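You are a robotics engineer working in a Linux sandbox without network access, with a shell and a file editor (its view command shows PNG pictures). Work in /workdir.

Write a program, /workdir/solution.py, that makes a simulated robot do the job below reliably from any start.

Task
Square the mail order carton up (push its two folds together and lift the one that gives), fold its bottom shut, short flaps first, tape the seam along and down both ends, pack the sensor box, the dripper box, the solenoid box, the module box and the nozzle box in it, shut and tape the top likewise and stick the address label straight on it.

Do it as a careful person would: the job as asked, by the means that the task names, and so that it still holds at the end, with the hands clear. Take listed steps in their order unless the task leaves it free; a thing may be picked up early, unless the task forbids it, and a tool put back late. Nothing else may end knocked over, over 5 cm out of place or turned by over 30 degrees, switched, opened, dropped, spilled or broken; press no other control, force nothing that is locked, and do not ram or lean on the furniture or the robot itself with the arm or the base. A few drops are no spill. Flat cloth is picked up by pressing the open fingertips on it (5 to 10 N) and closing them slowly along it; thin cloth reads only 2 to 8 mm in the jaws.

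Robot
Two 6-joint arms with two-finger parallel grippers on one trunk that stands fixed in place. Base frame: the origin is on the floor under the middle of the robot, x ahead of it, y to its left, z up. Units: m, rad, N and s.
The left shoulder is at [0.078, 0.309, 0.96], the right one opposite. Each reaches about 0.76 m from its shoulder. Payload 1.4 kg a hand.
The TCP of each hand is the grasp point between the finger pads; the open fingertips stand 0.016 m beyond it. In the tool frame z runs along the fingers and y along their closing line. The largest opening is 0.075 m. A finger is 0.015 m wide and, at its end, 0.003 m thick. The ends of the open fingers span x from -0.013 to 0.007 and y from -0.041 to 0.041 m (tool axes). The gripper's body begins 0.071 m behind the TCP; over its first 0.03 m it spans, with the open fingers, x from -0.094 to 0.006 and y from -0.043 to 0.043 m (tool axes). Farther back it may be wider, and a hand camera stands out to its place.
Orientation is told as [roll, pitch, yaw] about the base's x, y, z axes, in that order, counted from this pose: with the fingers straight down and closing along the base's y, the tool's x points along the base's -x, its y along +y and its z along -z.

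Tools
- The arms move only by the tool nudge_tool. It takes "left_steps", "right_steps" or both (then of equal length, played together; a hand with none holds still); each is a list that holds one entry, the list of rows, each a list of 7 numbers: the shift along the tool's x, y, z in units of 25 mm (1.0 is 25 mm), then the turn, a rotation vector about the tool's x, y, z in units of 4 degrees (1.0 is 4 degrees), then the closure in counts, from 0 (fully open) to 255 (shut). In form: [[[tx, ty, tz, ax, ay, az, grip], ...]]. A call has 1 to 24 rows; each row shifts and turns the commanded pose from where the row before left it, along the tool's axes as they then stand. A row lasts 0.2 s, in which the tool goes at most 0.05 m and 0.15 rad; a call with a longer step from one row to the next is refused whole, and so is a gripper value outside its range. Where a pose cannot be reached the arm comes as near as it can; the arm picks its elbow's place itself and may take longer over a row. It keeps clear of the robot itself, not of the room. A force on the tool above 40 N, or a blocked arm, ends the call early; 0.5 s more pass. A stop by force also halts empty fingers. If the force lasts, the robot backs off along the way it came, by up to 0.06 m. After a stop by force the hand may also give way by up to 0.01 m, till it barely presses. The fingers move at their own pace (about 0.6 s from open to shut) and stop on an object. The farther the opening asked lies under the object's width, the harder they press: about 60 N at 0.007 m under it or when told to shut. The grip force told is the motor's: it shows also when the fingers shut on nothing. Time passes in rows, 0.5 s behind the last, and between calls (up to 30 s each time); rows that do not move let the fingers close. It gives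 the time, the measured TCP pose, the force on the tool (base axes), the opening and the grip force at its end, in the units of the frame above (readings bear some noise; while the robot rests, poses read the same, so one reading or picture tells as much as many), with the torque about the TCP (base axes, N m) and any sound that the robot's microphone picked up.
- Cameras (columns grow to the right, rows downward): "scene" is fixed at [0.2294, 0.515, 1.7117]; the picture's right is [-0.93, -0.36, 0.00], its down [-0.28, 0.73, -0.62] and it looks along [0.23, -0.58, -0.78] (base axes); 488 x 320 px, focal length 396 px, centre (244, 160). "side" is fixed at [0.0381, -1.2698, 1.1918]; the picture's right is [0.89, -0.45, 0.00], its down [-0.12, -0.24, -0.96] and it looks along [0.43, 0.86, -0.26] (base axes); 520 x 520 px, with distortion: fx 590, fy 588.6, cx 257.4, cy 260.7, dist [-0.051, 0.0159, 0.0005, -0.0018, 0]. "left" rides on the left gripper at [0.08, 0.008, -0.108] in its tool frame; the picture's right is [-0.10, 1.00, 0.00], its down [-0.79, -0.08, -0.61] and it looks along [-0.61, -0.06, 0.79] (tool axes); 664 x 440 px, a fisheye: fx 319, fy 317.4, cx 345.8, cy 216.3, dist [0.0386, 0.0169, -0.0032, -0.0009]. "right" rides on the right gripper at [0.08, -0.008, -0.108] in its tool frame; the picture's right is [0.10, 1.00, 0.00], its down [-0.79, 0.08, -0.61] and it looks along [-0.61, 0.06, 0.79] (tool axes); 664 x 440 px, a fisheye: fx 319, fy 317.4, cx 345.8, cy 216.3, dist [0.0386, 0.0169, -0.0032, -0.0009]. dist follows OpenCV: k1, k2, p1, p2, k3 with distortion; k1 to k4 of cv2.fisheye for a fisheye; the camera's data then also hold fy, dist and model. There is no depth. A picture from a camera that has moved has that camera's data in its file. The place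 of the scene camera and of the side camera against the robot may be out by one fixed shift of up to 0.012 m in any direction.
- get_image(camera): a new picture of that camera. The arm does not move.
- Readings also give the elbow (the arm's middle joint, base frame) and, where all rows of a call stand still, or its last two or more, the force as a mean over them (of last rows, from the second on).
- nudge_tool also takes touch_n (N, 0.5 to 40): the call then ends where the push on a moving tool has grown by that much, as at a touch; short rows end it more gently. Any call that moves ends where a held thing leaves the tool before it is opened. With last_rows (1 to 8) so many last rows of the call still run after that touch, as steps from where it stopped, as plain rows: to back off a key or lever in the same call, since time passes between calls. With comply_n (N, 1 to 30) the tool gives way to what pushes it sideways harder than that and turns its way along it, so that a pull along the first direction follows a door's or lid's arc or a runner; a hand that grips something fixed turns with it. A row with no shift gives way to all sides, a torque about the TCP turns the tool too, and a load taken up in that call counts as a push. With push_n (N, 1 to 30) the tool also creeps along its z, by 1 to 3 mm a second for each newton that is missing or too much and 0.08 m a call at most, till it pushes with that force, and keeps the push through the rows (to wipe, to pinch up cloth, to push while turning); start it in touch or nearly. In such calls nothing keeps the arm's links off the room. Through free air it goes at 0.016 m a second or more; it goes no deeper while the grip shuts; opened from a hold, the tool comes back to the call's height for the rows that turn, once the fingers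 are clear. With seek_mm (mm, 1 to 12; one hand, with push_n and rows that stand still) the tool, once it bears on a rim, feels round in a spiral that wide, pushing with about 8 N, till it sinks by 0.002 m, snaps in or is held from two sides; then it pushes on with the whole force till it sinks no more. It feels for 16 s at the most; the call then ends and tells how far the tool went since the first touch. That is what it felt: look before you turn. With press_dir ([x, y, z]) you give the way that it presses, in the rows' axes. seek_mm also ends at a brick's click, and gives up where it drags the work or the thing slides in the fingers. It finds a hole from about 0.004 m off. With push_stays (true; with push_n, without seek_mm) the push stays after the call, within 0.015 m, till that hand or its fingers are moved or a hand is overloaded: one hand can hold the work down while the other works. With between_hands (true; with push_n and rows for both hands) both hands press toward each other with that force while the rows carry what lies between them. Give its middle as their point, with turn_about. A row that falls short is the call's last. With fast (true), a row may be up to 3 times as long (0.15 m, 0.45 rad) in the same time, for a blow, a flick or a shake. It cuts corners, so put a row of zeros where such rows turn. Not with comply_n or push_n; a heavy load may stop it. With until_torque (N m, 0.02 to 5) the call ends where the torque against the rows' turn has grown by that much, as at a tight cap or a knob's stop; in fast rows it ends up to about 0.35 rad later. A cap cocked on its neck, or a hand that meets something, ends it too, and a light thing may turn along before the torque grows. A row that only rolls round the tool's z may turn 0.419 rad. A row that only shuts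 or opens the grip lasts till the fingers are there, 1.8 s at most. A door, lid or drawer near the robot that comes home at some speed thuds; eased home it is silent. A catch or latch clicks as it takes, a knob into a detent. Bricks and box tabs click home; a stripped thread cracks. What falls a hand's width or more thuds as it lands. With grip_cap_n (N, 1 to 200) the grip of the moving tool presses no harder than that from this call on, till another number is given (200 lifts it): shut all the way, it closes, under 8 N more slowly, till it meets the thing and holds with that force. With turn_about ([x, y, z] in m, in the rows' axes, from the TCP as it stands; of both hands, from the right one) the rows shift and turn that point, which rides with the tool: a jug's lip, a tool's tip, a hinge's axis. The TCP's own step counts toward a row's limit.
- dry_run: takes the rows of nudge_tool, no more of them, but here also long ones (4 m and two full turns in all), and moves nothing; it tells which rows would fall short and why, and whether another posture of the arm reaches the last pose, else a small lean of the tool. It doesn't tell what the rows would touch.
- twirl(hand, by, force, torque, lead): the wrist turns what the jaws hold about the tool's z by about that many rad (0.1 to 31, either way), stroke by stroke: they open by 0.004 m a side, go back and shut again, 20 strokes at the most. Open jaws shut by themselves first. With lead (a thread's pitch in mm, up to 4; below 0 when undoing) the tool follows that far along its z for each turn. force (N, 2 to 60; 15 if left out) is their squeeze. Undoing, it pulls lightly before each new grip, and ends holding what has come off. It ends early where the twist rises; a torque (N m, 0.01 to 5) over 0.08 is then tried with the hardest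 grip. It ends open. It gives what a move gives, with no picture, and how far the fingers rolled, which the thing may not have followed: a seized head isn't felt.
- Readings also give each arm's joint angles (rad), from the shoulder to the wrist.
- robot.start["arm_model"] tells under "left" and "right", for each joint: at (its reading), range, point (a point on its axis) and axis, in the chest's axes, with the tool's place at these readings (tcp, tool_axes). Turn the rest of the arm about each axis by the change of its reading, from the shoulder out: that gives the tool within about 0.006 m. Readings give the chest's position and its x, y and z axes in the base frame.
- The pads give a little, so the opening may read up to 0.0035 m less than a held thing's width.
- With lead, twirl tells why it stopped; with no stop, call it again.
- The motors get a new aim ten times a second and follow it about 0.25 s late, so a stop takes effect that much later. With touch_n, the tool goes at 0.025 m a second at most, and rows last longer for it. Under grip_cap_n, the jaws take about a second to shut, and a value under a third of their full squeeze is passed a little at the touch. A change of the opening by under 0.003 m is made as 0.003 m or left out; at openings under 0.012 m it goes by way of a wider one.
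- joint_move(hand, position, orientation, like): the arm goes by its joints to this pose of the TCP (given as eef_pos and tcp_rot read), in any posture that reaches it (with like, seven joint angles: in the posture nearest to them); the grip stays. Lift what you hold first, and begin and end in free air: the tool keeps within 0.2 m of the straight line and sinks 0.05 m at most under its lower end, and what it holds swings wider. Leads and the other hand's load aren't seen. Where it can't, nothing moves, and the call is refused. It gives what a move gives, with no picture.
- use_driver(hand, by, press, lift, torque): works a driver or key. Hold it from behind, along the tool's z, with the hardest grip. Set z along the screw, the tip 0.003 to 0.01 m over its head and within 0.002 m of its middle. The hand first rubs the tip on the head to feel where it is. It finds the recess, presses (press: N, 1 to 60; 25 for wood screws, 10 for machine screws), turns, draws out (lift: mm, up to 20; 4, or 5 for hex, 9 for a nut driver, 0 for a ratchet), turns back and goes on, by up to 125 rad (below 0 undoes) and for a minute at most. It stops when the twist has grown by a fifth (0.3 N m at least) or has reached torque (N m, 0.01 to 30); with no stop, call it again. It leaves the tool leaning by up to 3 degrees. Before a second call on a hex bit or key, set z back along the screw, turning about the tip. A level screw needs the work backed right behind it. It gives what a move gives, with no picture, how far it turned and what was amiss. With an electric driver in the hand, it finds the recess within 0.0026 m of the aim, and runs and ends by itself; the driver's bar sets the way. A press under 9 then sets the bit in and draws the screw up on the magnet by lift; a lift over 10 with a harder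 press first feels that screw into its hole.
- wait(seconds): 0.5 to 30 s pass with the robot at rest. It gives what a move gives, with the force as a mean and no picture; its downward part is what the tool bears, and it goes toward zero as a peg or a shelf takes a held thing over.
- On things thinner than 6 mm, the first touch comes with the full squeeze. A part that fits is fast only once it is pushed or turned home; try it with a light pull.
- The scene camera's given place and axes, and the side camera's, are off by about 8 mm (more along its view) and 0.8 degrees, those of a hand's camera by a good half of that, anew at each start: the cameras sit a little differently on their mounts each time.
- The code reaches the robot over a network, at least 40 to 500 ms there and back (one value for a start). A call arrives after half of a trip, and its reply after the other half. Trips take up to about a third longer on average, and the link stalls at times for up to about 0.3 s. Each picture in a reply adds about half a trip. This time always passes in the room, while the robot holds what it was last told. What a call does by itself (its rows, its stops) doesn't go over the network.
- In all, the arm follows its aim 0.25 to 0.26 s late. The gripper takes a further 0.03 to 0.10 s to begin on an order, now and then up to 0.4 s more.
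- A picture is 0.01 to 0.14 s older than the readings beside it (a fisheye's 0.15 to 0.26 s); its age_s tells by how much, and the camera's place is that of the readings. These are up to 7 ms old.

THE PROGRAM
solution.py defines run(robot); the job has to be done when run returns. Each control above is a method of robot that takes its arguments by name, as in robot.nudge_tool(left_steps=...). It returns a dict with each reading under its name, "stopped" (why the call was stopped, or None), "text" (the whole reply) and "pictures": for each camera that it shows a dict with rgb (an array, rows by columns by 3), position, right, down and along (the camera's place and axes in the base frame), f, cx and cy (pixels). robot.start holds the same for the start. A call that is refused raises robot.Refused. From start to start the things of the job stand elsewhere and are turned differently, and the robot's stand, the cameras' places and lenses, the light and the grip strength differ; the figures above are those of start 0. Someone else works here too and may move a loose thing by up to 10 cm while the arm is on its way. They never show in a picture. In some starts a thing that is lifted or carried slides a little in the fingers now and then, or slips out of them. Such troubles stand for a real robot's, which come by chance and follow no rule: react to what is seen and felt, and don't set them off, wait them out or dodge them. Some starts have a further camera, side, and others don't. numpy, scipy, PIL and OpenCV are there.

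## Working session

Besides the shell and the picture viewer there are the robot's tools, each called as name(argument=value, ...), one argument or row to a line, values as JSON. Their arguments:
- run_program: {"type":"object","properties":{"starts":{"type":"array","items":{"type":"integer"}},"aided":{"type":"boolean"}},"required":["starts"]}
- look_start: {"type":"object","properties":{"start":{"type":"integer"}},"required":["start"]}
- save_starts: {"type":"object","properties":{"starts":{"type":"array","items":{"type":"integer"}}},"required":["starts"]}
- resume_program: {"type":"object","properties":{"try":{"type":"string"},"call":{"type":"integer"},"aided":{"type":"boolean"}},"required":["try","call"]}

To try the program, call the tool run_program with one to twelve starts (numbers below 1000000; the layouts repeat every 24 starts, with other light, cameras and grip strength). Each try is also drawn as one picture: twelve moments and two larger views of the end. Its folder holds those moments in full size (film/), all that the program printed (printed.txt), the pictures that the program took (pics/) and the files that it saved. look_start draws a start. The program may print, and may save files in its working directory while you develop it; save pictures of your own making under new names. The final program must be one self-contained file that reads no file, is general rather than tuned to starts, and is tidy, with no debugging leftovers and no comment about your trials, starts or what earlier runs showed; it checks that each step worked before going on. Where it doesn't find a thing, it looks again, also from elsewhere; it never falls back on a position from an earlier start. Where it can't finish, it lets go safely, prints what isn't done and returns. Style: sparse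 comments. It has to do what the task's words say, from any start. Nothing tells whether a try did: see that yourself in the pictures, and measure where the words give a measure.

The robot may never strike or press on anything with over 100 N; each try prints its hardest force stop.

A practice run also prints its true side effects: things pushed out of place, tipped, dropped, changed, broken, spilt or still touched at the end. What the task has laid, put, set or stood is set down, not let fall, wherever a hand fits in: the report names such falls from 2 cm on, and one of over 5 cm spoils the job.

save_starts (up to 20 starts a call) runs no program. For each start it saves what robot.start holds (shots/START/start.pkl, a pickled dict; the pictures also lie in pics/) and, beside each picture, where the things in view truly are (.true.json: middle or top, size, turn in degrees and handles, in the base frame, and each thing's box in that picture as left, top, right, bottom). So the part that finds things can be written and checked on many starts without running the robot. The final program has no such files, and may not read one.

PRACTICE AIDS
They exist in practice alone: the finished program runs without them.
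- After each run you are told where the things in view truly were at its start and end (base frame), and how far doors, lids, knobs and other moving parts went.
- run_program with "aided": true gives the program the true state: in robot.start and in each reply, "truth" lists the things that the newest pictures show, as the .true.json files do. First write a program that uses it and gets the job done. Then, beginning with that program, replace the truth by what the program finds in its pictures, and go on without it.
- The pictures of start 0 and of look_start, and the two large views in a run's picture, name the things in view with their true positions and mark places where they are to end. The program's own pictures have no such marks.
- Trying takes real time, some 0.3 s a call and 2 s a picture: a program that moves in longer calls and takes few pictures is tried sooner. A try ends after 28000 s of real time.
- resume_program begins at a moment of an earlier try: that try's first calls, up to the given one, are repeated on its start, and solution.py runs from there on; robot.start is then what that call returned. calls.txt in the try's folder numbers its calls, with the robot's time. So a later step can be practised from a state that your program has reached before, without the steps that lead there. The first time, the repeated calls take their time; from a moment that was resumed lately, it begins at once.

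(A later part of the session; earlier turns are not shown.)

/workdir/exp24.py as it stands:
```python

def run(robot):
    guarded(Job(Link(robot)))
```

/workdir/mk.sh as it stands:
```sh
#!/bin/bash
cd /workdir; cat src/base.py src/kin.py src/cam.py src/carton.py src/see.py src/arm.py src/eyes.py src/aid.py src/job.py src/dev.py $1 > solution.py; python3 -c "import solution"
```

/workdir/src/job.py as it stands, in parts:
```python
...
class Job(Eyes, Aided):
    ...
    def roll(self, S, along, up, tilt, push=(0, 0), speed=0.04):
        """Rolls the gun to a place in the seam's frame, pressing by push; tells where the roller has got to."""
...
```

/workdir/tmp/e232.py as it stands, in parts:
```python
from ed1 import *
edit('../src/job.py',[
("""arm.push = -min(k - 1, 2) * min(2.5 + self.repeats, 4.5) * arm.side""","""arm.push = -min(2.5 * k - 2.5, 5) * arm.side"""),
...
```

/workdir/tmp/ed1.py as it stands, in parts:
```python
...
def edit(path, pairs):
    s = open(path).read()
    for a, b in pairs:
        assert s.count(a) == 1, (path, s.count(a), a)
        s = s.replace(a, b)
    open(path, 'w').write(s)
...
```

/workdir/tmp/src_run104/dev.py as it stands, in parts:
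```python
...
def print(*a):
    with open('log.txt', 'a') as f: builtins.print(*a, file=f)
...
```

View /workdir/tmp/o.png

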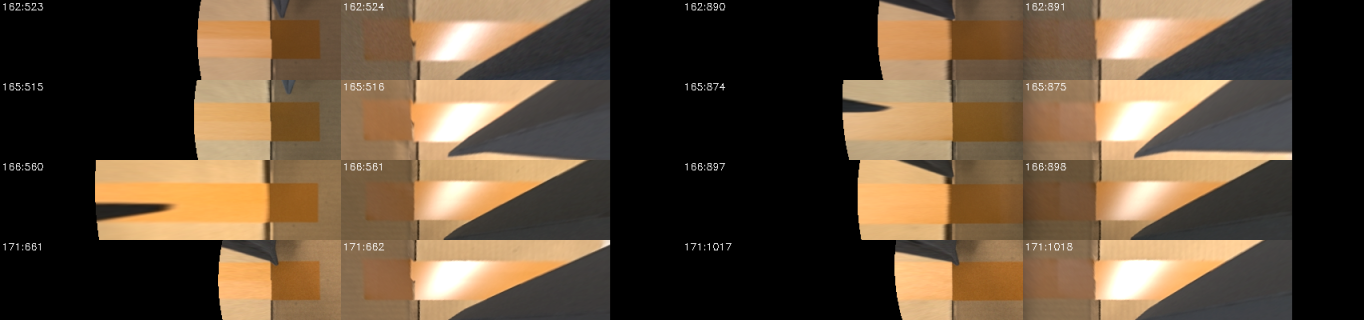

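```bash
cd /workdir && sed -n '/def roller/,/def can_tape/p' src/job.py; for s in 166 171; do grep -B19 "slipped off" runs/111_start$s/log.txt | cut -c1-130; done; echo; grep -m1 -A22 "== tape the bottom" runs/111_start167/log.txt | cut -c1-130
```

```text
    def roller(self, S):
        return apply(inv(S) @ self.right.T @ inv(self.grasp), ROLLER)

    def roll(self, S, along, up, tilt, push=(0, 0), speed=0.04):
        """Rolls the gun to a place in the seam's frame, pressing by push; tells where the roller has got to."""
        R = self.right
        R.push = S[:3, :3] @ [push[0], 0, push[1]]
        self.follow({R: pose(self.drift * S[:3, 1]) @ self.rolling(S, along, up, tilt)}, speed)
        at = self.roller(S)
        self.drift = np.clip(self.drift - 0.5 * at[1], -0.012, 0.012)
        print('      roll', np.round([along * 1e3, up * 1e3, tilt]), push, '->', (at * 1e3).round(), felt(R) @ S[:3, :3] // 0.5 / 2)  #dev
        return at[0], at[2]

    def start_tape(self, S):
        """Lays the tape up the near end and over the edge, while the left hand holds the flaps down."""
        R, r, end = self.right, ROLLER_R, LONG / 2 + CARD
        self.reach(R, self.rolling(S, -end - r - 0.035, -0.05, -10), hold=2)
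        self.check_gun()
        R.point, self.drift = apply(inv(self.grasp), ROLLER), 0.0
        self.follow({R: self.rolling(S, -end - r - 0.03, -0.05, -10)}, 0.06)
        partner = R.solve(np.array([self.rolling(S, a, r, -10) for a in (-end, -0.08, -0.035)]))[0]
        along, lean, twist, flip = grid((0.02, 0.035, 0.05), np.arange(-30, 61, 10) * D2R, np.arange(-20, 21, 10) * D2R, (1, -1))
        A = rz(twist) @ frame(ry(lean) @ -EZ, y=flip[:, None] * EY)
        self.press_top(S @ tip_pose(np.outer(along, EX), A), 0.075, partner, np.abs(twist) + 0.5 * np.abs(lean - 0.3) + 5 * along, check=True)
        self.refine(R, within=0.003)
        self.heard.clear()
        self.roll(S, -end - r, -0.05, -10)
        self.roll(S, -end - r, -0.05, -10, (7, 0))
        wall, high = self.roll(S, -end - r, -0.026, -10, (7, 0))
        if "rip" not in self.heard:
            self.roll(S, -end - r - 0.04, -0.026, -10)
            self.lift_off(self.left)
            raise Failed("the tape doesn't take")
        self.heard.clear()
        up = -0.026 + 0.6 * max(-0.015 - high, 0)
        self.roll(S, wall, up, -10, (6.5, 0))
        self.roll(S, wall, up + 0.004, -10)
        self.roll(S, wall, r, -10)
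        along = wall + r + 0.006
        while (short := wall + r + 0.004 - self.roll(S, along, r, -10)[0]) > 0 and along < wall + 0.04:
            along += min(short + 0.003, 0.008)
        for along in (along, along + 0.015, -0.04):
            if self.roll(S, along, r, -10, (0, -8))[1] < -0.003:
                raise Failed("the tape gun has slipped off the top")

    def end_tape(self, S):
        """Lays the tape on along the seam and down the far end, and cuts it; tells whether it has stayed whole till then."""
        L, R, r, end = self.left, self.right, ROLLER_R, LONG / 2 + CARD
        self.lift_off(L)
        self.park(L)
        for along, tilt in ((0, -20), (0.042, -34), (0.08, -48)):
            at, top = self.roll(S, along, r, tilt, (1, -8))
        partner = R.solve(np.array([self.rolling(S, *p) for p in ((0.09, r, -48), (end + r, -0.05, -48), (end + r, -0.04, -15))]))[0]
        self.brace(partner)
        while at < end - 0.012 and along < end + 0.02:
            along += min(end - 0.007 - at, 0.016)
            at = self.roll(S, along, r, -48, (1, -7))[0]
        up = top - r
        while (above := self.roll(S, end + r + 0.001, up, -48)[1] - top + r + 0.018) > 0.003 and up > -0.04:
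            up -= min(above, 0.009)
        self.roll(S, end + r, up - 0.002, -48, (-7, 0))
        whole = "snap" not in self.heard
        self.heard.clear()
        for up in np.arange(up - 0.01, -0.06, -0.008):
            if self.roll(S, end + r, up, -48, (-7, -1))[1] < -0.044 or "snap" in self.heard:
                break
        tilt = -48
        while "snap" not in self.heard and tilt < -8:
            tilt += 8
            self.roll(S, end + max(r, 0.025 * math.sin((tilt + 64) * D2R)), -0.046, tilt, (-5, 0))
        for along, up in ((0.03, -0.045), (0.04, 0), (0.02, 0.05)):
            self.roll(S, end + r + along, up, tilt)
        R.push, R.point = None, TIP * EZ
        self.lift_off(L)
        return whole

    def can_tape(self):
[401 712s] == tape the bottom
  [409] gun 0.77 [ 0.418 -0.698]
gun gap 0.0219
  [416] see 0.91 up0 0.466 -0.139 yaw -38 sh 91 fl [52 87 52 87] [0 0 0 0]
  [420] gun check [4.4 1.2 3.5] -0.1 true None share 0.67
hold 1.0 0.034 [-0.861  0.59  -0.152 -1.31  -0.122 -0.107]
  [424] confirm 0.87 up0 0.464 -0.138 yaw -38 sh 91 fl [52 88 52 86] [0 0 0 0]
      roll [-134.  -50.  -10.] (0, 0) -> [-135.    1.  -52.] [0. 0. 0.]
      [429] heard: rip
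      roll [-134.  -50.  -10.] (7, 0) -> [-133.   -1.  -51.] [6.5 0.  0. ]
      [430] heard: rip
      roll [-134.  -26.  -10.] (7, 0) -> [-132.    2.  -34.] [7.  0.5 1. ]
      roll [-132.  -15.  -10.] (6.5, 0) -> [-132.    3.  -24.] [6.5 0.5 1.5]
      roll [-132.  -11.  -10.] (0, 0) -> [-132.    0.  -16.] [0.  0.  0.5]
      roll [-132.   11.  -10.] (0, 0) -> [-131.   -2.    4.] [0. 1. 1.]
      roll [-115.   11.  -10.] (0, 0) -> [-116.   -2.   11.] [0.  0.5 0. ]
      [435] heard: rip
      roll [-115.   11.  -10.] (0, -8) -> [-119.   -1.    7.] [ 0.5  1.  -6.5]
      roll [-100.   11.  -10.] (0, -8) -> [-133.   21.  -23.] [ 4.   0.  -1.5]
Couldn't tape the bottom: the tape gun has slipped off the top
  [457] gun 0.96 [ 0.443 -0.7  ]
gun gap 0.0218
  [466] see 0.90 up0 0.459 -0.139 yaw -36 sh 90 fl [53 79 52 93] [0 0 0 0]
  [470] gun check [-1.2  1.7  4.1] -0.5 true None share 0.74
hold 1.0 0.035 [-0.921  0.545 -0.1   -1.373 -0.264 -0.095]
  [476] confirm 0.88 up0 0.459 -0.138 yaw -36 sh 90 fl [52 81 52 93] [0 0 0 0]
      roll [-134.  -50.  -10.] (0, 0) -> [-136.    1.  -49.] [-0.5 -0.5  0. ]
      [481] heard: rip
      roll [-134.  -50.  -10.] (7, 0) -> [-134.   -0.  -48.] [ 6.5 -0.5 -0.5]
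      [482] heard: rip
      roll [-134.  -26.  -10.] (7, 0) -> [-133.    2.  -30.] [ 6.5 -0.5  0. ]
      roll [-133.  -17.  -10.] (6.5, 0) -> [-132.    2.  -21.] [ 6.  -0.5  0. ]
      [484] heard: rip
      roll [-133.  -13.  -10.] (0, 0) -> [-138.   -2.  -11.] [0. 0. 0.]
      roll [-133.   11.  -10.] (0, 0) -> [-134.   -1.   12.] [ 0.  -0.5 -0.5]
      roll [-116.   11.  -10.] (0, 0) -> [-117.    1.   14.] [-0.5 -1.  -0.5]
      [487] heard: rip
      roll [-116.   11.  -10.] (0, -8) -> [-119.   -1.   11.] [ 0.  -0.5 -8.5]
      roll [-101.   11.  -10.] (0, -8) -> [-132.   19.  -19.] [ 3.  -0.5 -2.5]
Couldn't tape the bottom: the tape gun has slipped off the top

[431 752s] == tape the bottom
  [439] gun 0.99 [ 0.379 -0.7  ]
gun gap 0.0218
  [449] see 0.91 up0 0.453 -0.136 yaw -35 sh 88 fl [54 90 53 93] [0 0 0 0]
  [453] gun check [4.7 0.2 4.2] 0.0 true None share 0.67
hold 1.0 0.028 [-0.893  0.594 -0.279 -1.028 -0.172 -0.239]
  [458] confirm 0.89 up0 0.455 -0.132 yaw -35 sh 88 fl [53 90 52 92] [0 0 0 0]
      roll [-134.  -50.  -10.] (0, 0) -> [-134.    1.  -50.] [-0.5  0.   0. ]
      [465] heard: rip
      roll [-134.  -50.  -10.] (7, 0) -> [-134.   -1.  -49.] [6.5 0.5 0. ]
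      [466] heard: rip
      roll [-134.  -26.  -10.] (7, 0) -> [-130.    2.  -30.] [ 6.5 -0.5  0. ]
      [467] heard: rip
      roll [-130.  -17.  -10.] (6.5, 0) -> [-130.    2.  -19.] [ 6.5 -0.5  0. ]
      roll [-130.  -13.  -10.] (0, 0) -> [-132.   -0.  -15.] [0.  0.  0.5]
      roll [-130.   11.  -10.] (0, 0) -> [-133.   -2.    9.] [ 0.  -0.5 -0.5]
      roll [-113.   11.  -10.] (0, 0) -> [-113.    1.   13.] [-0.5 -0.5 -0.5]
      [471] heard: rip
      roll [-113.   11.  -10.] (0, -8) -> [-108.    2.    6.] [ 0.  0. -7.]
      roll [-98.  11. -10.] (0, -8) -> [-99.   2.   6.] [ 0.  0. -7.]
      [473] heard: rip, rip
      roll [-40.  11. -10.] (0, -8) -> [-46.   3.   6.] [ 0.5  0.  -7. ]
      [476] heard: rip, rip
```

```bash
cd /workdir && cat > tmp/r1.py <<'EOF'
import glob,re,numpy as np
out=[]
for f in sorted(glob.glob('runs/10[5-9]_*/log.txt')+glob.glob('runs/11[0-9]_*/log.txt')):
    L=[l for l in open(f) if ' roll [' in l or '== tape' in l]
    for i,l in enumerate(L):
        if '== tape' in l: end=l.split()[-1][0]
        if '(0, -8)' in l and '(0, 0)' in L[i-1]:
            num=lambda s:[float(x) for x in re.findall(r'-?\d+\.?\d*',s)]
            w=[num(x) for x in L[:i] if '(7, 0)' in x][-1][5]; a,b,c=num(L[i-1]),num(l),num(L[i+1]) if i+1<len(L) and 'roll' in L[i+1] else [0]*9
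            out.append((b[5]-w,'%s%s w%d free %d,%d press %d,%d next %d,%d'%(f[5:-8].replace('_start','/'),end,w,a[5]-w,a[7],b[5]-w,b[7],c[5]-w,c[7])))
out.sort(); print(len(out),[int(o[0]) for o in out]); print(*[o[1] for o in out[:14]],sep='\n')
EOF
python3 tmp/r1.py
```

```text
54 [-1, 1, 4, 13, 13, 14, 15, 15, 15, 17, 17, 17, 17, 18, 18, 18, 18, 18, 18, 18, 18, 19, 19, 19, 19, 19, 19, 19, 19, 19, 19, 20, 20, 20, 20, 21, 21, 21, 21, 22, 22, 22, 22, 23, 23, 23, 24, 25, 25, 25, 25, 25, 26, 28]
107/150t w-133 free 16,14 press -1,-15 next 133,0
107/139t w-130 free 19,12 press 1,-24 next 130,0
107/157t w-132 free 16,11 press 4,4 next 1,-19
111/166b w-132 free 16,11 press 13,7 next -1,-23
111/168b w-132 free 15,10 press 13,12 next 23,11
111/171b w-133 free 16,14 press 14,11 next 1,-19
111/163t w-131 free 15,14 press 15,12 next 28,12
111/165b w-129 free 16,10 press 15,9 next 25,9
111/171b w-134 free 16,14 press 15,12 next 24,11
107/143b w-133 free 18,12 press 17,11 next 26,11
107/145b w-129 free 18,10 press 17,8 next 29,8
111/168t w-131 free 16,13 press 17,8 next 31,11
111/171t w-134 free 17,17 press 17,14 next 27,14
107/139b w-127 free 19,14 press 18,7 next 28,8
```

```bash
cd /workdir/tmp && cat > e233.py <<'EOF'
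from ed1 import *
edit('../src/job.py',[
("""        along = wall + r + 0.006
        while (short := wall + r + 0.004 - self.roll""","""        along = wall + r + 0.009
        while (short := wall + r + 0.007 - self.roll"""),
("""        for along in (along, along + 0.015, -0.04):
            if self.roll(S, along, r, -10, (0, -8))[1] < -0.003:
""","""        for along, force in ((along, 4.5), (along + 0.008, 7), (along + 0.02, 8), (-0.04, 8)):
            if self.roll(S, along, r, -10, (0, -force))[1] < -0.003:
"""),
])
EOF
python3 e233.py; cd ..; grep -h -B3 "^stopped: None" runs/111_*/log.txt | cut -c1-520; grep -B12 "nozzle isn't found" runs/111_start170/log.txt | cut -c1-150;  grep -A8 "nozzle isn't found" runs/111_start170/log.txt | cut -c1-150; grep -B9 -A6 "board isn't found" runs/111_start171/log.txt | cut -c1-150
```

```text
   carry left 0.92 0
  [732] confirm 0.83 up1 0.418 -0.027 yaw -43 sh 89 fl [90 90 90 90] [ 0 -2 -2  1]
      [738] TEXT left hand out of reach, approached as far as the arm can: row 1 (row 1: the arm can't take that pose from this posture; short by 0.0 m and 0.052 rad)
stopped: None ['left hand out of reach, approached as far as the arm can: row 7 (row 7: joint 4 at its end (1 is at the shoulder); short by 0.021 m and 0.07 rad)'] [('left', array([-0.69,  0.76, -1.1 , -0.07,  0.12,  0.29]), array([ 5.4, -5.3,  3.1]))]
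--
      roll [ 96.  11. -48.] (1, -7) -> [98. -2.  9.] [ 1.5  1.5 -6. ]
      roll [112.  11. -48.] (1, -7) -> [138.  17. -37.] [-1.5 -1.5 -2.5]
      [555] TEXT right hand out of reach, approached as far as the arm can: row 5 (row 5: the arm would meet the other arm; short by 0.003 m and 0.017 rad)
stopped: None ['right hand out of reach, approached as far as the arm can: row 5 (row 5: the arm would meet the other arm; short by 0.003 m and 0.017 rad)'] [('right', array([ 1.44, -0.29,  0.8 , -1.93,  0.6 , -0.8 ]), array([ 1.1, -5.9, -6.4]))]
   to [0.348 0.4  ]
  [117] dripper 1.04 [0.346 0.398]
restage nozzle right -0.27 at [0.    0.011 0.008] tilt 50.0
lane nozzle [ 0.715 -0.064] [-0.06  0.    0.  ] -0.27 -> 1.0
  [121] nozzle 0.79 [ 0.708 -0.064]
  [130] nozzle 0.43 [ 0.678 -0.064]
  [135] nozzle 0.47 [ 0.678 -0.065]
  [141] nozzle 0.43 [ 0.677 -0.063]
  [146] nozzle 0.40 [ 0.683 -0.064]
  [149] nozzle 0.47 [ 0.68  -0.065]
  [155] nozzle 0.42 [ 0.677 -0.064]
  [158] nozzle 0.35 [ 0.675 -0.058]
Couldn't make room: the nozzle isn't found
Couldn't make room: the nozzle isn't found
[158 311s] == look things over
  [163] see 0.97 lies 0.512 -0.253 yaw 9 sh 2 fl [0 0 0 0] [0 0 0 0]
  [169] nozzle 0.35 [ 0.677 -0.066]
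  [174] nozzle 0.58 [ 0.676 -0.065]
[174 336s] == make room
restage nozzle right 0.57 at [0.    0.    0.006] tilt 50.0
  [178] nozzle 0.40 [ 0.674 -0.065]
took nozzle 0.0591 [0.3 0.4 1.4]
      [4] TEXT right joints allow a turn about the tool's z of: [2.094, -2.094]
[64 130s] == find the things on the table
  [74] board 0.51 [ 0.868 -0.383]
  [75] board 0.45 [ 0.867 -0.386]
  [76] board 0.45 [ 0.867 -0.386]
  [79] board 0.28 [ 0.867 -0.374]
  [80] board 0.39 [ 0.867 -0.386]
  [81] board 0.38 [ 0.867 -0.386]
  [82] board 0.39 [ 0.867 -0.386]
Couldn't find the things on the table: the board isn't found
[82 153s] == look things over
[82 153s] == find the things on the table
  [92] board 0.50 [ 0.87  -0.384]
  [93] board 0.45 [ 0.867 -0.386]
  [94] board 0.45 [ 0.867 -0.386]
  [97] board 0.70 [ 0.869 -0.384]
```

```bash
cd /workdir && cat > tmp/r2.py <<'EOF'
import glob,re,numpy as np
out=[]; num=lambda s:[float(x) for x in re.findall(r'-?\d+\.?\d*',s)]
for f in sorted(glob.glob('runs/10[5-9]_*/log.txt')+glob.glob('runs/11[0-9]_*/log.txt')):
    L=[l for l in open(f) if ' roll [' in l or '== ' in l]
    for i,l in enumerate(L):
        if '== tape' in l: end=l.split()[-1][0]
        if '(1, -7)' in l and '(1, -7)' not in L[i+1]:
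            a,b=num(L[i-1]),num(l)
            out.append((b[5],'%s%s %d:%d,%d  %d:%d,%d'%(f[5:-8].replace('_start','/'),end,a[0],a[5],a[7],b[0],b[5],b[7])))
out.sort(reverse=True); print(len(out),[int(o[0]) for o in out]); print(*[o[1] for o in out[:8]],sep='\n')
EOF
python3 tmp/r2.py; sed -n '/    def play/,/    def follow/p' src/arm.py; grep -A26 "== tape the bottom" runs/111_start171/log.txt | sed -n 29,62p | cut -c1-120
```

```text
49 [144, 142, 141, 140, 138, 138, 138, 138, 138, 137, 137, 136, 136, 136, 136, 135, 135, 134, 130, 129, 121, 119, 119, 119, 119, 119, 117, 116, 116, 115, 115, 114, 114, 114, 113, 113, 112, 112, 112, 112, 112, 112, 112, 112, 112, 112, 112, 112, 112]
107/143b 112:107,10  122:144,-33
111/170t 112:108,8  121:142,-31
111/165t 109:110,9  115:141,-47
107/141b 112:109,7  119:140,-24
111/171b 96:98,9  112:138,-37
111/171b 96:101,10  111:138,-21
111/166t 111:110,7  117:138,-26
111/162t 108:109,8  116:138,-28
    def play(self, paths, hold=1, grips=None):
        """Plays joint paths of equal length, one entry a row."""
        aims = {arm: np.vstack([arm.q_cmd, arm.commands(qs)]) for arm, qs in paths.items()}
        count = len(next(iter(aims.values())))
        parts = np.ones(count - 1)
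        for arm, qs in aims.items():
            T = fk(arm.hand, qs)
            D = inv(T[:-1]) @ T[1:]
            parts = np.maximum(parts, np.ceil(np.maximum(norm(D[:, :3, 3]) / 0.044, norm(logr(D[:, :3, :3])) / 0.13)))
        at = np.r_[np.concatenate([i + np.arange(n) / n for i, n in enumerate(parts)]), [count - 1] * (hold + 1)]
        rows = {}
        for arm, qs in aims.items():
            aims[arm] = np.array([np.interp(at, np.arange(count), joint) for joint in qs.T]).T
            T = fk(arm.hand, aims[arm])
            D = inv(T[:-1]) @ T[1:]
            rows[arm] = np.c_[D[:, :3, 3] / 0.025, logr(D[:, :3, :3]) / (4 * D2R), np.full(len(D), arm.grip)]
            if grips and arm in grips:
                rows[arm][-hold - 2:, 6] = arm.grip = closure(grips[arm])
        for k in range(0, len(at) - 1, 24):
            reply = self.read(self.link.nudge_tool(**{a.hand + "_steps": [rows[a][k:k + 24].tolist()] for a in rows}))
            for arm in rows:
                arm.q_cmd = aims[arm][k + 1:k + 25][-1]
            if reply["stopped"] or "short" in reply["text"]:
                print("stopped:", reply["stopped"], [l[:200] for l in reply["text"].split("\n") if "short" in l], [(a.hand, a.q.round(2), a.force) for a in rows])  #dev
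                for arm in self.arms:
                    self.sync(arm)
                raise Failed("a move was stopped")

    def follow(self, ways, speed=0.12, hold=1, grips=None):
gun gap 0.0218
  [519] see 0.91 up0 0.425 -0.117 yaw -39 sh 88 fl [ 88  87  88 138] [0 0 0 0]
  [523] gun check [-2.7  2.7  5.8] -0.5 true None share 0.79
hold 1.0 0.029 [-0.928  0.455 -0.066 -1.148 -0.197 -0.093]
  [530] confirm 0.91 up0 0.423 -0.115 yaw -39 sh 88 fl [ 87  86  89 138] [0 0 0 0]
      roll [-134.  -50.  -10.] (0, 0) -> [-140.    1.  -48.] [-0.5 -1.  -1. ]
      [535] heard: rip
      roll [-134.  -50.  -10.] (7, 0) -> [-137.    2.  -50.] [ 6.5 -1.  -0.5]
      [536] heard: rip
      roll [-134.  -26.  -10.] (7, 0) -> [-135.    2.  -31.] [ 6.5 -0.5  0. ]
      roll [-135.  -17.  -10.] (6.5, 0) -> [-135.    1.  -20.] [ 6.  -1.  -0.5]
      [538] heard: rip
      roll [-135.  -13.  -10.] (0, 0) -> [-138.   -2.  -13.] [ 0.  -0.5 -0.5]
      roll [-135.   11.  -10.] (0, 0) -> [-139.   -2.   14.] [ 0.  -0.5 -0.5]
      roll [-118.   11.  -10.] (0, 0) -> [-120.   -3.   17.] [-0.5 -0.5 -1. ]
      [541] heard: rip
      roll [-118.   11.  -10.] (0, -8) -> [-117.    1.   12.] [ 0.  -1.  -8.5]
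      roll [-103.   11.  -10.] (0, -8) -> [-108.    3.   12.] [ 0.  -1.  -8.5]
      [543] heard: rip, rip
      roll [-40.  11. -10.] (0, -8) -> [-52.  -2.  12.] [ 0.5  0.5 -7. ]
      [546] heard: rip, rip
      roll [  0.  11. -20.] (1, -8) -> [ 9. -1. 13.] [ 0.  -0.5 -9. ]
      [547] heard: rip, rip
      roll [ 42.  11. -34.] (1, -8) -> [52. -1. 11.] [ -1.  -2. -10.]
      [548] heard: rip
--
[573 1174s] == tape the bottom
  [578] gun 1.00 [ 0.442 -0.699]
gun gap 0.0218
  [586] see 0.82 up0 0.433 -0.127 yaw -38 sh 88 fl [116  85 114 129] [0 0 0 0]
  [590] gun check [0.2 2.5 1. ] -0.5 true None share 0.77
hold 1.0 0.028 [-0.932  0.508 -0.147 -1.118 -0.211 -0.111]
  [595] confirm 0.68 up0 0.434 -0.126 yaw -38 sh 91 fl [116  85 114 129] [0 0 0 0]
      roll [-134.  -50.  -10.] (0, 0) -> [-137.    0.  -48.] [0. 0. 0.]
```

```bash
cd /workdir && ./mk.sh exp24.py && python3 tmp/fake.py 5
```

```text
5
   END t 1313 cpu 28 taped 2 packed 5 gun 1 label 1
```

run_program(
  starts=[172,173,174,175,176,177,178,179,180,181,182,183],
)

```text
start 172: the program ran to its end; ended at 1886 s after 1008 calls; force stops 0; side effects: none; picture: runs/112_start172/film.png
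truly, at the start (base frame, m): mail order carton middle [0.46, -0.242, 0.742], turned -72.0 degrees; sensor box middle [0.558, -0.025, 0.76], turned 76.0 degrees; mail order carton inside top [0.418, -0.255, 0.828], turned -72.0 degrees; dripper box middle [0.46, 0.0, 0.757], turned -95.0 degrees; solenoid box middle [0.425, 0.097, 0.76], turned -121.0 degrees; module box middle [0.407, 0.188, 0.756], turned -84.0 degrees; nozzle box middle [0.659, 0.097, 0.755], turned 88.0 degrees; address label middle [0.752, -0.027, 0.815], turned -86.0 degrees; mail order carton left bottom flap middle [0.364, -0.236, 0.749], turned to 0.0 degrees (shut 90.0, open 0.0); mail order carton front bottom flap middle [0.371, -0.27, 0.742], turned to 0.0 degrees (shut 90.0, open 0.0); mail order carton left wall middle [0.45, -0.208, 0.749], turned to 2.0 degrees (shut 90.0, open 0.0); mail order carton back bottom flap middle [0.423, -0.432, 0.752], turned to 0.0 degrees (shut 90.0, open 0.0); mail order carton left top flap middle [0.535, -0.181, 0.749], turned to 0.0 degrees (shut 90.0, open 0.0); mail order carton front top flap middle [0.55, -0.213, 0.742], turned to 0.0 degrees (shut 90.0, open 0.0); mail order carton back wall middle [0.512, -0.403, 0.752], turned to 178.0 degrees (shut 90.0, open 0.0); mail order carton right bottom flap middle [0.437, -0.464, 0.745], turned to -0.0 degrees (shut 90.0, open 0.0)
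truly, at the end (base frame, m): mail order carton middle [0.52, -0.087, 0.792], turned -25.0 degrees; sensor box middle [0.532, -0.226, 0.767], turned -26.0 degrees; mail order carton inside top [0.483, -0.165, 0.748], turned -25.0 degrees; dripper box middle [0.537, -0.225, 0.805], turned -25.0 degrees; solenoid box middle [0.57, -0.168, 0.799], turned 152.0 degrees; module box middle [0.577, -0.173, 0.763], turned -28.0 degrees; nozzle box middle [0.502, -0.136, 0.76], turned 156.0 degrees; address label middle [0.477, -0.193, 0.845], turned -114.0 degrees; mail order carton back wall middle [0.444, -0.244, 0.792], turned to 89.6 degrees (shut 90.0, open 0.0); mail order carton back top flap middle [0.463, -0.205, 0.843], turned to 90.2 degrees (shut 90.0, open 0.0)
truly, parts that move: mail order carton left bottom flap turns from 90 (shut) to 0 (open) degrees: 0 at the start, 0 to 150.8 on the way, 89.7 at the end; mail order carton front bottom flap turns from 90 (shut) to 0 (open) degrees: 0 at the start, -2.5 to 90.3 on the way, 90 at the end; mail order carton left wall turns from 90 (shut) to 0 (open) degrees: 2 at the start, 2 to 109 on the way, 90.4 at the end; mail order carton back bottom flap turns from 90 (shut) to 0 (open) degrees: 0 at the start, -2.5 to 90.3 on the way, 90 at the end; mail order carton left top flap turns from 90 (shut) to 0 (open) degrees: 0 at the start, 0 to 161.2 on the way, 96.7 at the end; mail order carton front top flap turns from 90 (shut) to 0 (open) degrees: 0 at the start, -0.7 to 90.3 on the way, 90.2 at the end; mail order carton back wall turns from 90 (shut) to 0 (open) degrees: 178 at the start, 45 to 178 on the way, 89.6 at the end; mail order carton right bottom flap turns from 90 (shut) to 0 (open) degrees: -0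 at the start, -0 to 146.4 on the way, 89.7 at the end

start 173: the program ran to its end; ended at 1807 s after 968 calls; force stops 0; side effects: none; picture: runs/112_start173/film.png
truly, at the start (base frame, m): sensor box middle [0.582, 0.032, 0.76], turned 86.0 degrees; mail order carton inside top [0.484, -0.199, 0.828], turned -101.0 degrees; dripper box middle [0.383, -0.021, 0.757], turned -74.0 degrees; solenoid box middle [0.511, 0.118, 0.76], turned -178.0 degrees; module box middle [0.408, 0.111, 0.756], turned 179.0 degrees; nozzle box middle [0.39, 0.219, 0.755], turned -162.0 degrees; address label middle [0.668, 0.022, 0.815], turned -83.0 degrees; mail order carton left bottom flap middle [0.447, -0.156, 0.749], turned to 0.0 degrees (shut 90.0, open 0.0); mail order carton front bottom flap middle [0.436, -0.19, 0.742], turned to 0.0 degrees (shut 90.0, open 0.0); mail order carton left wall middle [0.535, -0.174, 0.749], turned to 2.0 degrees (shut 90.0, open 0.0); mail order carton back bottom flap middle [0.403, -0.356, 0.752], turned to 0.0 degrees (shut 90.0, open 0.0); mail order carton right bottom flap middle [0.4, -0.392, 0.745], turned to -0.0 degrees (shut 90.0, open 0.0); mail order carton back wall middle [0.495, -0.375, 0.752], turned to 178.0 degrees (shut 90.0, open 0.0); mail order carton left top flap middle [0.623, -0.191, 0.749], turned to 0.0 degrees (shut 90.0, open 0.0); mail order carton right wall middle [0.488, -0.409, 0.745], turned to 2.0 degrees (shut 90.0, open 0.0); mail order carton front top flap middle [0.62, -0.226, 0.742], turned to 0.0 degrees (shut 90.0, open 0.0)
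truly, at the end (base frame, m): mail order carton middle [0.544, -0.08, 0.792], turned -23.0 degrees; sensor box middle [0.56, -0.215, 0.767], turned 153.0 degrees; mail order carton inside top [0.51, -0.16, 0.748], turned -23.0 degrees; dripper box middle [0.56, -0.213, 0.805], turned -25.0 degrees; solenoid box middle [0.597, -0.158, 0.799], turned 155.0 degrees; module box middle [0.605, -0.162, 0.763], turned 155.0 degrees; nozzle box middle [0.525, -0.129, 0.758], turned 155.0 degrees; address label middle [0.504, -0.192, 0.845], turned -113.0 degrees
truly, parts that move: mail order carton left bottom flap turns from 90 (shut) to 0 (open) degrees: 0 at the start, 0 to 150.9 on the way, 89.7 at the end; mail order carton front bottom flap turns from 90 (shut) to 0 (open) degrees: 0 at the start, -1.3 to 90.3 on the way, 90 at the end; mail order carton left wall turns from 90 (shut) to 0 (open) degrees: 2 at the start, 2 to 135 on the way, 90.5 at the end; mail order carton back bottom flap turns from 90 (shut) to 0 (open) degrees: 0 at the start, -4 to 90.3 on the way, 90 at the end; mail order carton right bottom flap turns from 90 (shut) to 0 (open) degrees: -0 at the start, -0 to 149.2 on the way, 89.7 at the end; mail order carton back wall turns from 90 (shut) to 0 (open) degrees: 178 at the start, 45 to 178 on the way, 89.5 at the end; mail order carton left top flap turns from 90 (shut) to 0 (open) degrees: 0 at the start, 0 to 158.7 on the way, 95.3 at the end; mail order carton right wall turns from 90 (shut) to 0 (open) degrees: 2 at the start, 2 to 135 on the way, 90.5 at the end

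start 174: the program ran to its end; ended at 1649 s after 869 calls; force stops 0; side effects: none; picture: runs/112_start174/film.png
truly, at the start (base frame, m): mail order carton middle [0.461, -0.129, 0.742], turned -59.0 degrees; sensor box middle [0.58, 0.258, 0.76], turned 21.0 degrees; mail order carton inside top [0.423, -0.151, 0.828], turned -59.0 degrees; dripper box middle [0.492, 0.107, 0.757], turned -104.0 degrees; solenoid box middle [0.452, 0.204, 0.76], turned 73.0 degrees; module box middle [0.399, 0.083, 0.756], turned -86.0 degrees; nozzle box middle [0.454, 0.322, 0.755], turned 147.0 degrees; address label middle [0.686, 0.12, 0.815], turned -107.0 degrees; mail order carton left bottom flap middle [0.366, -0.144, 0.749], turned to 0.0 degrees (shut 90.0, open 0.0); mail order carton front bottom flap middle [0.381, -0.177, 0.742], turned to 0.0 degrees (shut 90.0, open 0.0); mail order carton left wall middle [0.443, -0.099, 0.749], turned to 2.0 degrees (shut 90.0, open 0.0); mail order carton left top flap middle [0.521, -0.053, 0.749], turned to 0.0 degrees (shut 90.0, open 0.0); mail order carton back bottom flap middle [0.467, -0.323, 0.752], turned to 0.0 degrees (shut 90.0, open 0.0); mail order carton front top flap middle [0.542, -0.081, 0.742], turned to 0.0 degrees (shut 90.0, open 0.0); mail order carton back wall middle [0.548, -0.275, 0.752], turned to 178.0 degrees (shut 90.0, open 0.0); mail order carton right bottom flap middle [0.488, -0.351, 0.745], turned to -0.0 degrees (shut 90.0, open 0.0)
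truly, at the end (base frame, m): mail order carton middle [0.501, -0.063, 0.792], turned -27.0 degrees; sensor box middle [0.516, -0.202, 0.767], turned -27.0 degrees; mail order carton inside top [0.462, -0.14, 0.748], turned -27.0 degrees; dripper box middle [0.512, -0.2, 0.805], turned 153.0 degrees; solenoid box middle [0.548, -0.146, 0.799], turned 153.0 degrees; module box middle [0.556, -0.152, 0.763], turned -27.0 degrees; nozzle box middle [0.476, -0.111, 0.758], turned 154.0 degrees; address label middle [0.454, -0.174, 0.845], turned -117.0 degrees; mail order carton back wall middle [0.423, -0.218, 0.792], turned to 90.0 degrees (shut 90.0, open 0.0); mail order carton back top flap middle [0.442, -0.179, 0.843], turned to 90.2 degrees (shut 90.0, open 0.0)
truly, parts that move: mail order carton left bottom flap turns from 90 (shut) to 0 (open) degrees: 0 at the start, -0.8 to 154.2 on the way, 89.7 at the end; mail order carton front bottom flap turns from 90 (shut) to 0 (open) degrees: 0 at the start, -0.3 to 90.3 on the way, 90 at the end; mail order carton left wall turns from 90 (shut) to 0 (open) degrees: 2 at the start, 2 to 109.9 on the way, 90 at the end; mail order carton left top flap turns from 90 (shut) to 0 (open) degrees: 0 at the start, 0 to 158.3 on the way, 94.9 at the end; mail order carton back bottom flap turns from 90 (shut) to 0 (open) degrees: 0 at the start, -2.5 to 90.4 on the way, 90 at the end; mail order carton front top flap turns from 90 (shut) to 0 (open) degrees: 0 at the start, -0.4 to 90.3 on the way, 90.2 at the end; mail order carton back wall turns from 90 (shut) to 0 (open) degrees: 178 at the start, 45 to 178 on the way, 90 at the end; mail order carton right bottom flap turns from 90 (shut) to 0 (open) degrees: -0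 at the start, -0 to 142.8 on the way, 89.7 at the end

start 175: the program ran to its end; ended at 1643 s after 901 calls; force stops 1, the hardest at 40 N; side effects: none; picture: runs/112_start175/film.png
truly, at the start (base frame, m): mail order carton middle [0.402, -0.117, 0.742], turned -75.0 degrees; sensor box middle [0.495, 0.292, 0.76], turned -174.0 degrees; mail order carton inside top [0.359, -0.129, 0.828], turned -75.0 degrees; dripper box middle [0.507, 0.105, 0.757], turned -145.0 degrees; solenoid box middle [0.408, 0.159, 0.76], turned -130.0 degrees; module box middle [0.315, 0.149, 0.756], turned 112.0 degrees; nozzle box middle [0.379, 0.294, 0.755], turned -18.0 degrees; address label middle [0.611, 0.147, 0.815], turned -79.0 degrees; mail order carton left bottom flap middle [0.306, -0.107, 0.749], turned to 0.0 degrees (shut 90.0, open 0.0); mail order carton front bottom flap middle [0.312, -0.142, 0.742], turned to 0.0 degrees (shut 90.0, open 0.0); mail order carton left wall middle [0.393, -0.083, 0.749], turned to 2.0 degrees (shut 90.0, open 0.0); mail order carton left top flap middle [0.48, -0.059, 0.749], turned to 0.0 degrees (shut 90.0, open 0.0); mail order carton front top flap middle [0.493, -0.092, 0.742], turned to 0.0 degrees (shut 90.0, open 0.0); mail order carton back bottom flap middle [0.357, -0.306, 0.752], turned to 0.0 degrees (shut 90.0, open 0.0); mail order carton back wall middle [0.447, -0.281, 0.752], turned to 178.0 degrees (shut 90.0, open 0.0); mail order carton right bottom flap middle [0.37, -0.338, 0.745], turned to -0.0 degrees (shut 90.0, open 0.0)
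truly, at the end (base frame, m): mail order carton middle [0.533, -0.084, 0.792], turned -23.0 degrees; sensor box middle [0.553, -0.224, 0.767], turned 157.0 degrees; mail order carton inside top [0.5, -0.164, 0.748], turned -23.0 degrees; dripper box middle [0.56, -0.223, 0.805], turned 158.0 degrees; solenoid box middle [0.586, -0.163, 0.799], turned 157.0 degrees; module box middle [0.59, -0.164, 0.763], turned 157.0 degrees; nozzle box middle [0.519, -0.136, 0.76], turned -23.0 degrees; address label middle [0.491, -0.2, 0.845], turned -112.0 degrees; red tape gun middle [0.51, -0.477, 0.769], turned 11.0 degrees
truly, parts that move: mail order carton left bottom flap turns from 90 (shut) to 0 (open) degrees: 0 at the start, 0 to 150.2 on the way, 89.7 at the end; mail order carton front bottom flap turns from 90 (shut) to 0 (open) degrees: 0 at the start, -0.4 to 90.3 on the way, 90 at the end; mail order carton left wall turns from 90 (shut) to 0 (open) degrees: 2 at the start, 2 to 95 on the way, 89.9 at the end; mail order carton left top flap turns from 90 (shut) to 0 (open) degrees: 0 at the start, 0 to 162.6 on the way, 97.2 at the end; mail order carton front top flap turns from 90 (shut) to 0 (open) degrees: 0 at the start, -1 to 90.3 on the way, 90.2 at the end; mail order carton back bottom flap turns from 90 (shut) to 0 (open) degrees: 0 at the start, -2.6 to 90.3 on the way, 90 at the end; mail order carton back wall turns from 90 (shut) to 0 (open) degrees: 178 at the start, 45 to 178 on the way, 90.1 at the end; mail order carton right bottom flap turns from 90 (shut) to 0 (open) degrees: -0 at the start, -0 to 136.2 on the way, 89.7 at the end

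start 176: the program ran to its end; ended at 1786 s after 992 calls; force stops 0; side effects: none; picture: runs/112_start176/film.png
truly, at the start (base frame, m): mail order carton middle [0.366, -0.134, 0.742], turned -80.0 degrees; sensor box middle [0.511, 0.138, 0.76], turned -112.0 degrees; mail order carton inside top [0.322, -0.142, 0.828], turned -80.0 degrees; dripper box middle [0.415, 0.063, 0.757], turned -79.0 degrees; solenoid box middle [0.32, 0.293, 0.76], turned -159.0 degrees; module box middle [0.406, 0.162, 0.756], turned 171.0 degrees; nozzle box middle [0.502, 0.236, 0.755], turned 171.0 degrees; address label middle [0.623, 0.099, 0.815], turned -93.0 degrees; mail order carton left bottom flap middle [0.271, -0.116, 0.749], turned to 0.0 degrees (shut 90.0, open 0.0); mail order carton left wall middle [0.359, -0.1, 0.749], turned to 2.0 degrees (shut 90.0, open 0.0); mail order carton front bottom flap middle [0.273, -0.151, 0.742], turned to 0.0 degrees (shut 90.0, open 0.0); mail order carton left top flap middle [0.448, -0.084, 0.749], turned to 0.0 degrees (shut 90.0, open 0.0); mail order carton front top flap middle [0.458, -0.118, 0.742], turned to 0.0 degrees (shut 90.0, open 0.0); mail order carton back bottom flap middle [0.304, -0.318, 0.752], turned to 0.0 degrees (shut 90.0, open 0.0); mail order carton back wall middle [0.396, -0.302, 0.752], turned to 178.0 degrees (shut 90.0, open 0.0); mail order carton right bottom flap middle [0.314, -0.352, 0.745], turned to -0.0 degrees (shut 90.0, open 0.0)
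truly, at the end (base frame, m): mail order carton middle [0.518, -0.076, 0.792], turned -20.0 degrees; sensor box middle [0.543, -0.209, 0.767], turned -24.0 degrees; mail order carton inside top [0.488, -0.157, 0.748], turned -20.0 degrees; dripper box middle [0.543, -0.21, 0.805], turned -23.0 degrees; solenoid box middle [0.573, -0.147, 0.799], turned 158.0 degrees; module box middle [0.581, -0.151, 0.763], turned 156.0 degrees; nozzle box middle [0.5, -0.123, 0.758], turned 158.0 degrees; address label middle [0.483, -0.188, 0.845], turned -109.0 degrees; mail order carton back wall middle [0.456, -0.238, 0.792], turned to 89.2 degrees (shut 90.0, open 0.0); red tape gun middle [0.563, -0.501, 0.769], turned 13.0 degrees; mail order carton back top flap middle [0.471, -0.197, 0.843], turned to 90.1 degrees (shut 90.0, open 0.0)
truly, parts that move: mail order carton left bottom flap turns from 90 (shut) to 0 (open) degrees: 0 at the start, 0 to 150.8 on the way, 89.7 at the end; mail order carton left wall turns from 90 (shut) to 0 (open) degrees: 2 at the start, 2 to 95.2 on the way, 90.8 at the end; mail order carton front bottom flap turns from 90 (shut) to 0 (open) degrees: 0 at the start, -1.8 to 90.3 on the way, 90 at the end; mail order carton left top flap turns from 90 (shut) to 0 (open) degrees: 0 at the start, 0 to 147 on the way, 89.9 at the end; mail order carton front top flap turns from 90 (shut) to 0 (open) degrees: 0 at the start, -0.3 to 90.3 on the way, 90.2 at the end; mail order carton back bottom flap turns from 90 (shut) to 0 (open) degrees: 0 at the start, -2.5 to 90.3 on the way, 90 at the end; mail order carton back wall turns from 90 (shut) to 0 (open) degrees: 178 at the start, 45 to 178 on the way, 89.2 at the end; mail order carton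 right bottom flap turns from 90 (shut) to 0 (open) degrees: -0 at the start, -0 to 146.7 on the way, 89.7 at the end

start 177: the program ran to its end; ended at 2020 s after 943 calls; force stops 0; side effects: none; picture: runs/112_start177/film.png
truly, at the start (base frame, m): mail order carton middle [0.501, -0.16, 0.742], turned -116.0 degrees; sensor box middle [0.504, 0.069, 0.76], turned -71.0 degrees; mail order carton inside top [0.461, -0.141, 0.828], turned -116.0 degrees; dripper box middle [0.329, 0.141, 0.757], turned 96.0 degrees; solenoid box middle [0.597, 0.243, 0.76], turned -109.0 degrees; module box middle [0.413, 0.103, 0.756], turned -74.0 degrees; nozzle box middle [0.513, 0.246, 0.755], turned -175.0 degrees; address label middle [0.625, 0.104, 0.815], turned -109.0 degrees; mail order carton back bottom flap middle [0.343, -0.273, 0.752], turned to 0.0 degrees (shut 90.0, open 0.0); mail order carton front bottom flap middle [0.417, -0.12, 0.742], turned to 0.0 degrees (shut 90.0, open 0.0); mail order carton left bottom flap middle [0.436, -0.09, 0.749], turned to 0.0 degrees (shut 90.0, open 0.0); mail order carton right bottom flap middle [0.331, -0.306, 0.745], turned to -0.0 degrees (shut 90.0, open 0.0); mail order carton back wall middle [0.428, -0.313, 0.752], turned to 178.0 degrees (shut 90.0, open 0.0); mail order carton left wall middle [0.517, -0.129, 0.749], turned to 2.0 degrees (shut 90.0, open 0.0); mail order carton right wall middle [0.412, -0.345, 0.745], turned to 2.0 degrees (shut 90.0, open 0.0); mail order carton back top flap middle [0.512, -0.354, 0.752], turned to 0.0 degrees (shut 90.0, open 0.0)
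truly, at the end (base frame, m): mail order carton middle [0.51, -0.076, 0.792], turned -30.0 degrees; sensor box middle [0.512, -0.215, 0.767], turned -32.0 degrees; mail order carton inside top [0.466, -0.151, 0.748], turned -30.0 degrees; dripper box middle [0.511, -0.214, 0.805], turned 145.0 degrees; solenoid box middle [0.557, -0.163, 0.799], turned 147.0 degrees; module box middle [0.559, -0.167, 0.763], turned -33.0 degrees; nozzle box middle [0.486, -0.126, 0.759], turned 149.0 degrees; address label middle [0.45, -0.19, 0.845], turned -121.0 degrees; red tape gun middle [0.457, -0.549, 0.769], turned 11.0 degrees; mail order carton back wall middle [0.42, -0.225, 0.792], turned to 89.4 degrees (shut 90.0, open 0.0); mail order carton back top flap middle [0.442, -0.187, 0.843], turned to 90.2 degrees (shut 90.0, open 0.0); mail order carton left top flap middle [0.397, -0.111, 0.839], turned to 90.0 degrees (shut 90.0, open 0.0); mail order carton right top flap middle [0.533, -0.19, 0.839], turned to 90.0 degrees (shut 90.0, open 0.0); mail order carton back bottom flap middle [0.442, -0.187, 0.742], turned to 90.0 degrees (shut 90.0, open 0.0); mail order carton left wall middle [0.36, -0.089, 0.792], turned to 90.6 degrees (shut 90.0, open 0.0); mail order carton front top flap middle [0.488, -0.113, 0.843], turned to 90.2 degrees (shut 90.0, open 0.0)
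truly, parts that move: mail order carton back bottom flap turns from 90 (shut) to 0 (open) degrees: 0 at the start, -5.5 to 90.3 on the way, 90 at the end; mail order carton front bottom flap turns from 90 (shut) to 0 (open) degrees: 0 at the start, -5.7 to 90.4 on the way, 90 at the end; mail order carton left bottom flap turns from 90 (shut) to 0 (open) degrees: 0 at the start, -0.6 to 155.5 on the way, 89.7 at the end; mail order carton right bottom flap turns from 90 (shut) to 0 (open) degrees: -0 at the start, -0 to 145 on the way, 89.7 at the end; mail order carton back wall turns from 90 (shut) to 0 (open) degrees: 178 at the start, 45 to 178 on the way, 89.4 at the end; mail order carton left wall turns from 90 (shut) to 0 (open) degrees: 2 at the start, 2 to 110.4 on the way, 90.6 at the end; mail order carton right wall turns from 90 (shut) to 0 (open) degrees: 2 at the start, 2 to 135 on the way, 90.6 at the end; mail order carton back top flap turns from 90 (shut) to 0 (open) degrees: 0 at the start, -2.1 to 90.3 on the way, 90.2 at the end

start 178: the program ran to its end; ended at 1795 s after 962 calls; force stops 0; side effects: none; picture: runs/112_start178/film.png
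truly, at the start (base frame, m): mail order carton middle [0.526, -0.219, 0.742], turned -82.0 degrees; sensor box middle [0.499, 0.104, 0.76], turned 153.0 degrees; mail order carton inside top [0.481, -0.225, 0.828], turned -82.0 degrees; dripper box middle [0.456, -0.008, 0.757], turned -29.0 degrees; solenoid box middle [0.35, 0.16, 0.76], turned -77.0 degrees; module box middle [0.475, 0.235, 0.756], turned -54.0 degrees; nozzle box middle [0.35, 0.066, 0.755], turned -151.0 degrees; address label middle [0.614, 0.084, 0.815], turned -100.0 degrees; mail order carton left bottom flap middle [0.431, -0.197, 0.749], turned to 0.0 degrees (shut 90.0, open 0.0); mail order carton front bottom flap middle [0.433, -0.233, 0.742], turned to 0.0 degrees (shut 90.0, open 0.0); mail order carton left wall middle [0.52, -0.184, 0.749], turned to 2.0 degrees (shut 90.0, open 0.0); mail order carton back bottom flap middle [0.457, -0.401, 0.752], turned to 0.0 degrees (shut 90.0, open 0.0); mail order carton left top flap middle [0.609, -0.171, 0.749], turned to 0.0 degrees (shut 90.0, open 0.0); mail order carton front top flap middle [0.618, -0.205, 0.742], turned to 0.0 degrees (shut 90.0, open 0.0); mail order carton back wall middle [0.55, -0.387, 0.752], turned to 178.0 degrees (shut 90.0, open 0.0); mail order carton right bottom flap middle [0.466, -0.435, 0.745], turned to -0.0 degrees (shut 90.0, open 0.0)
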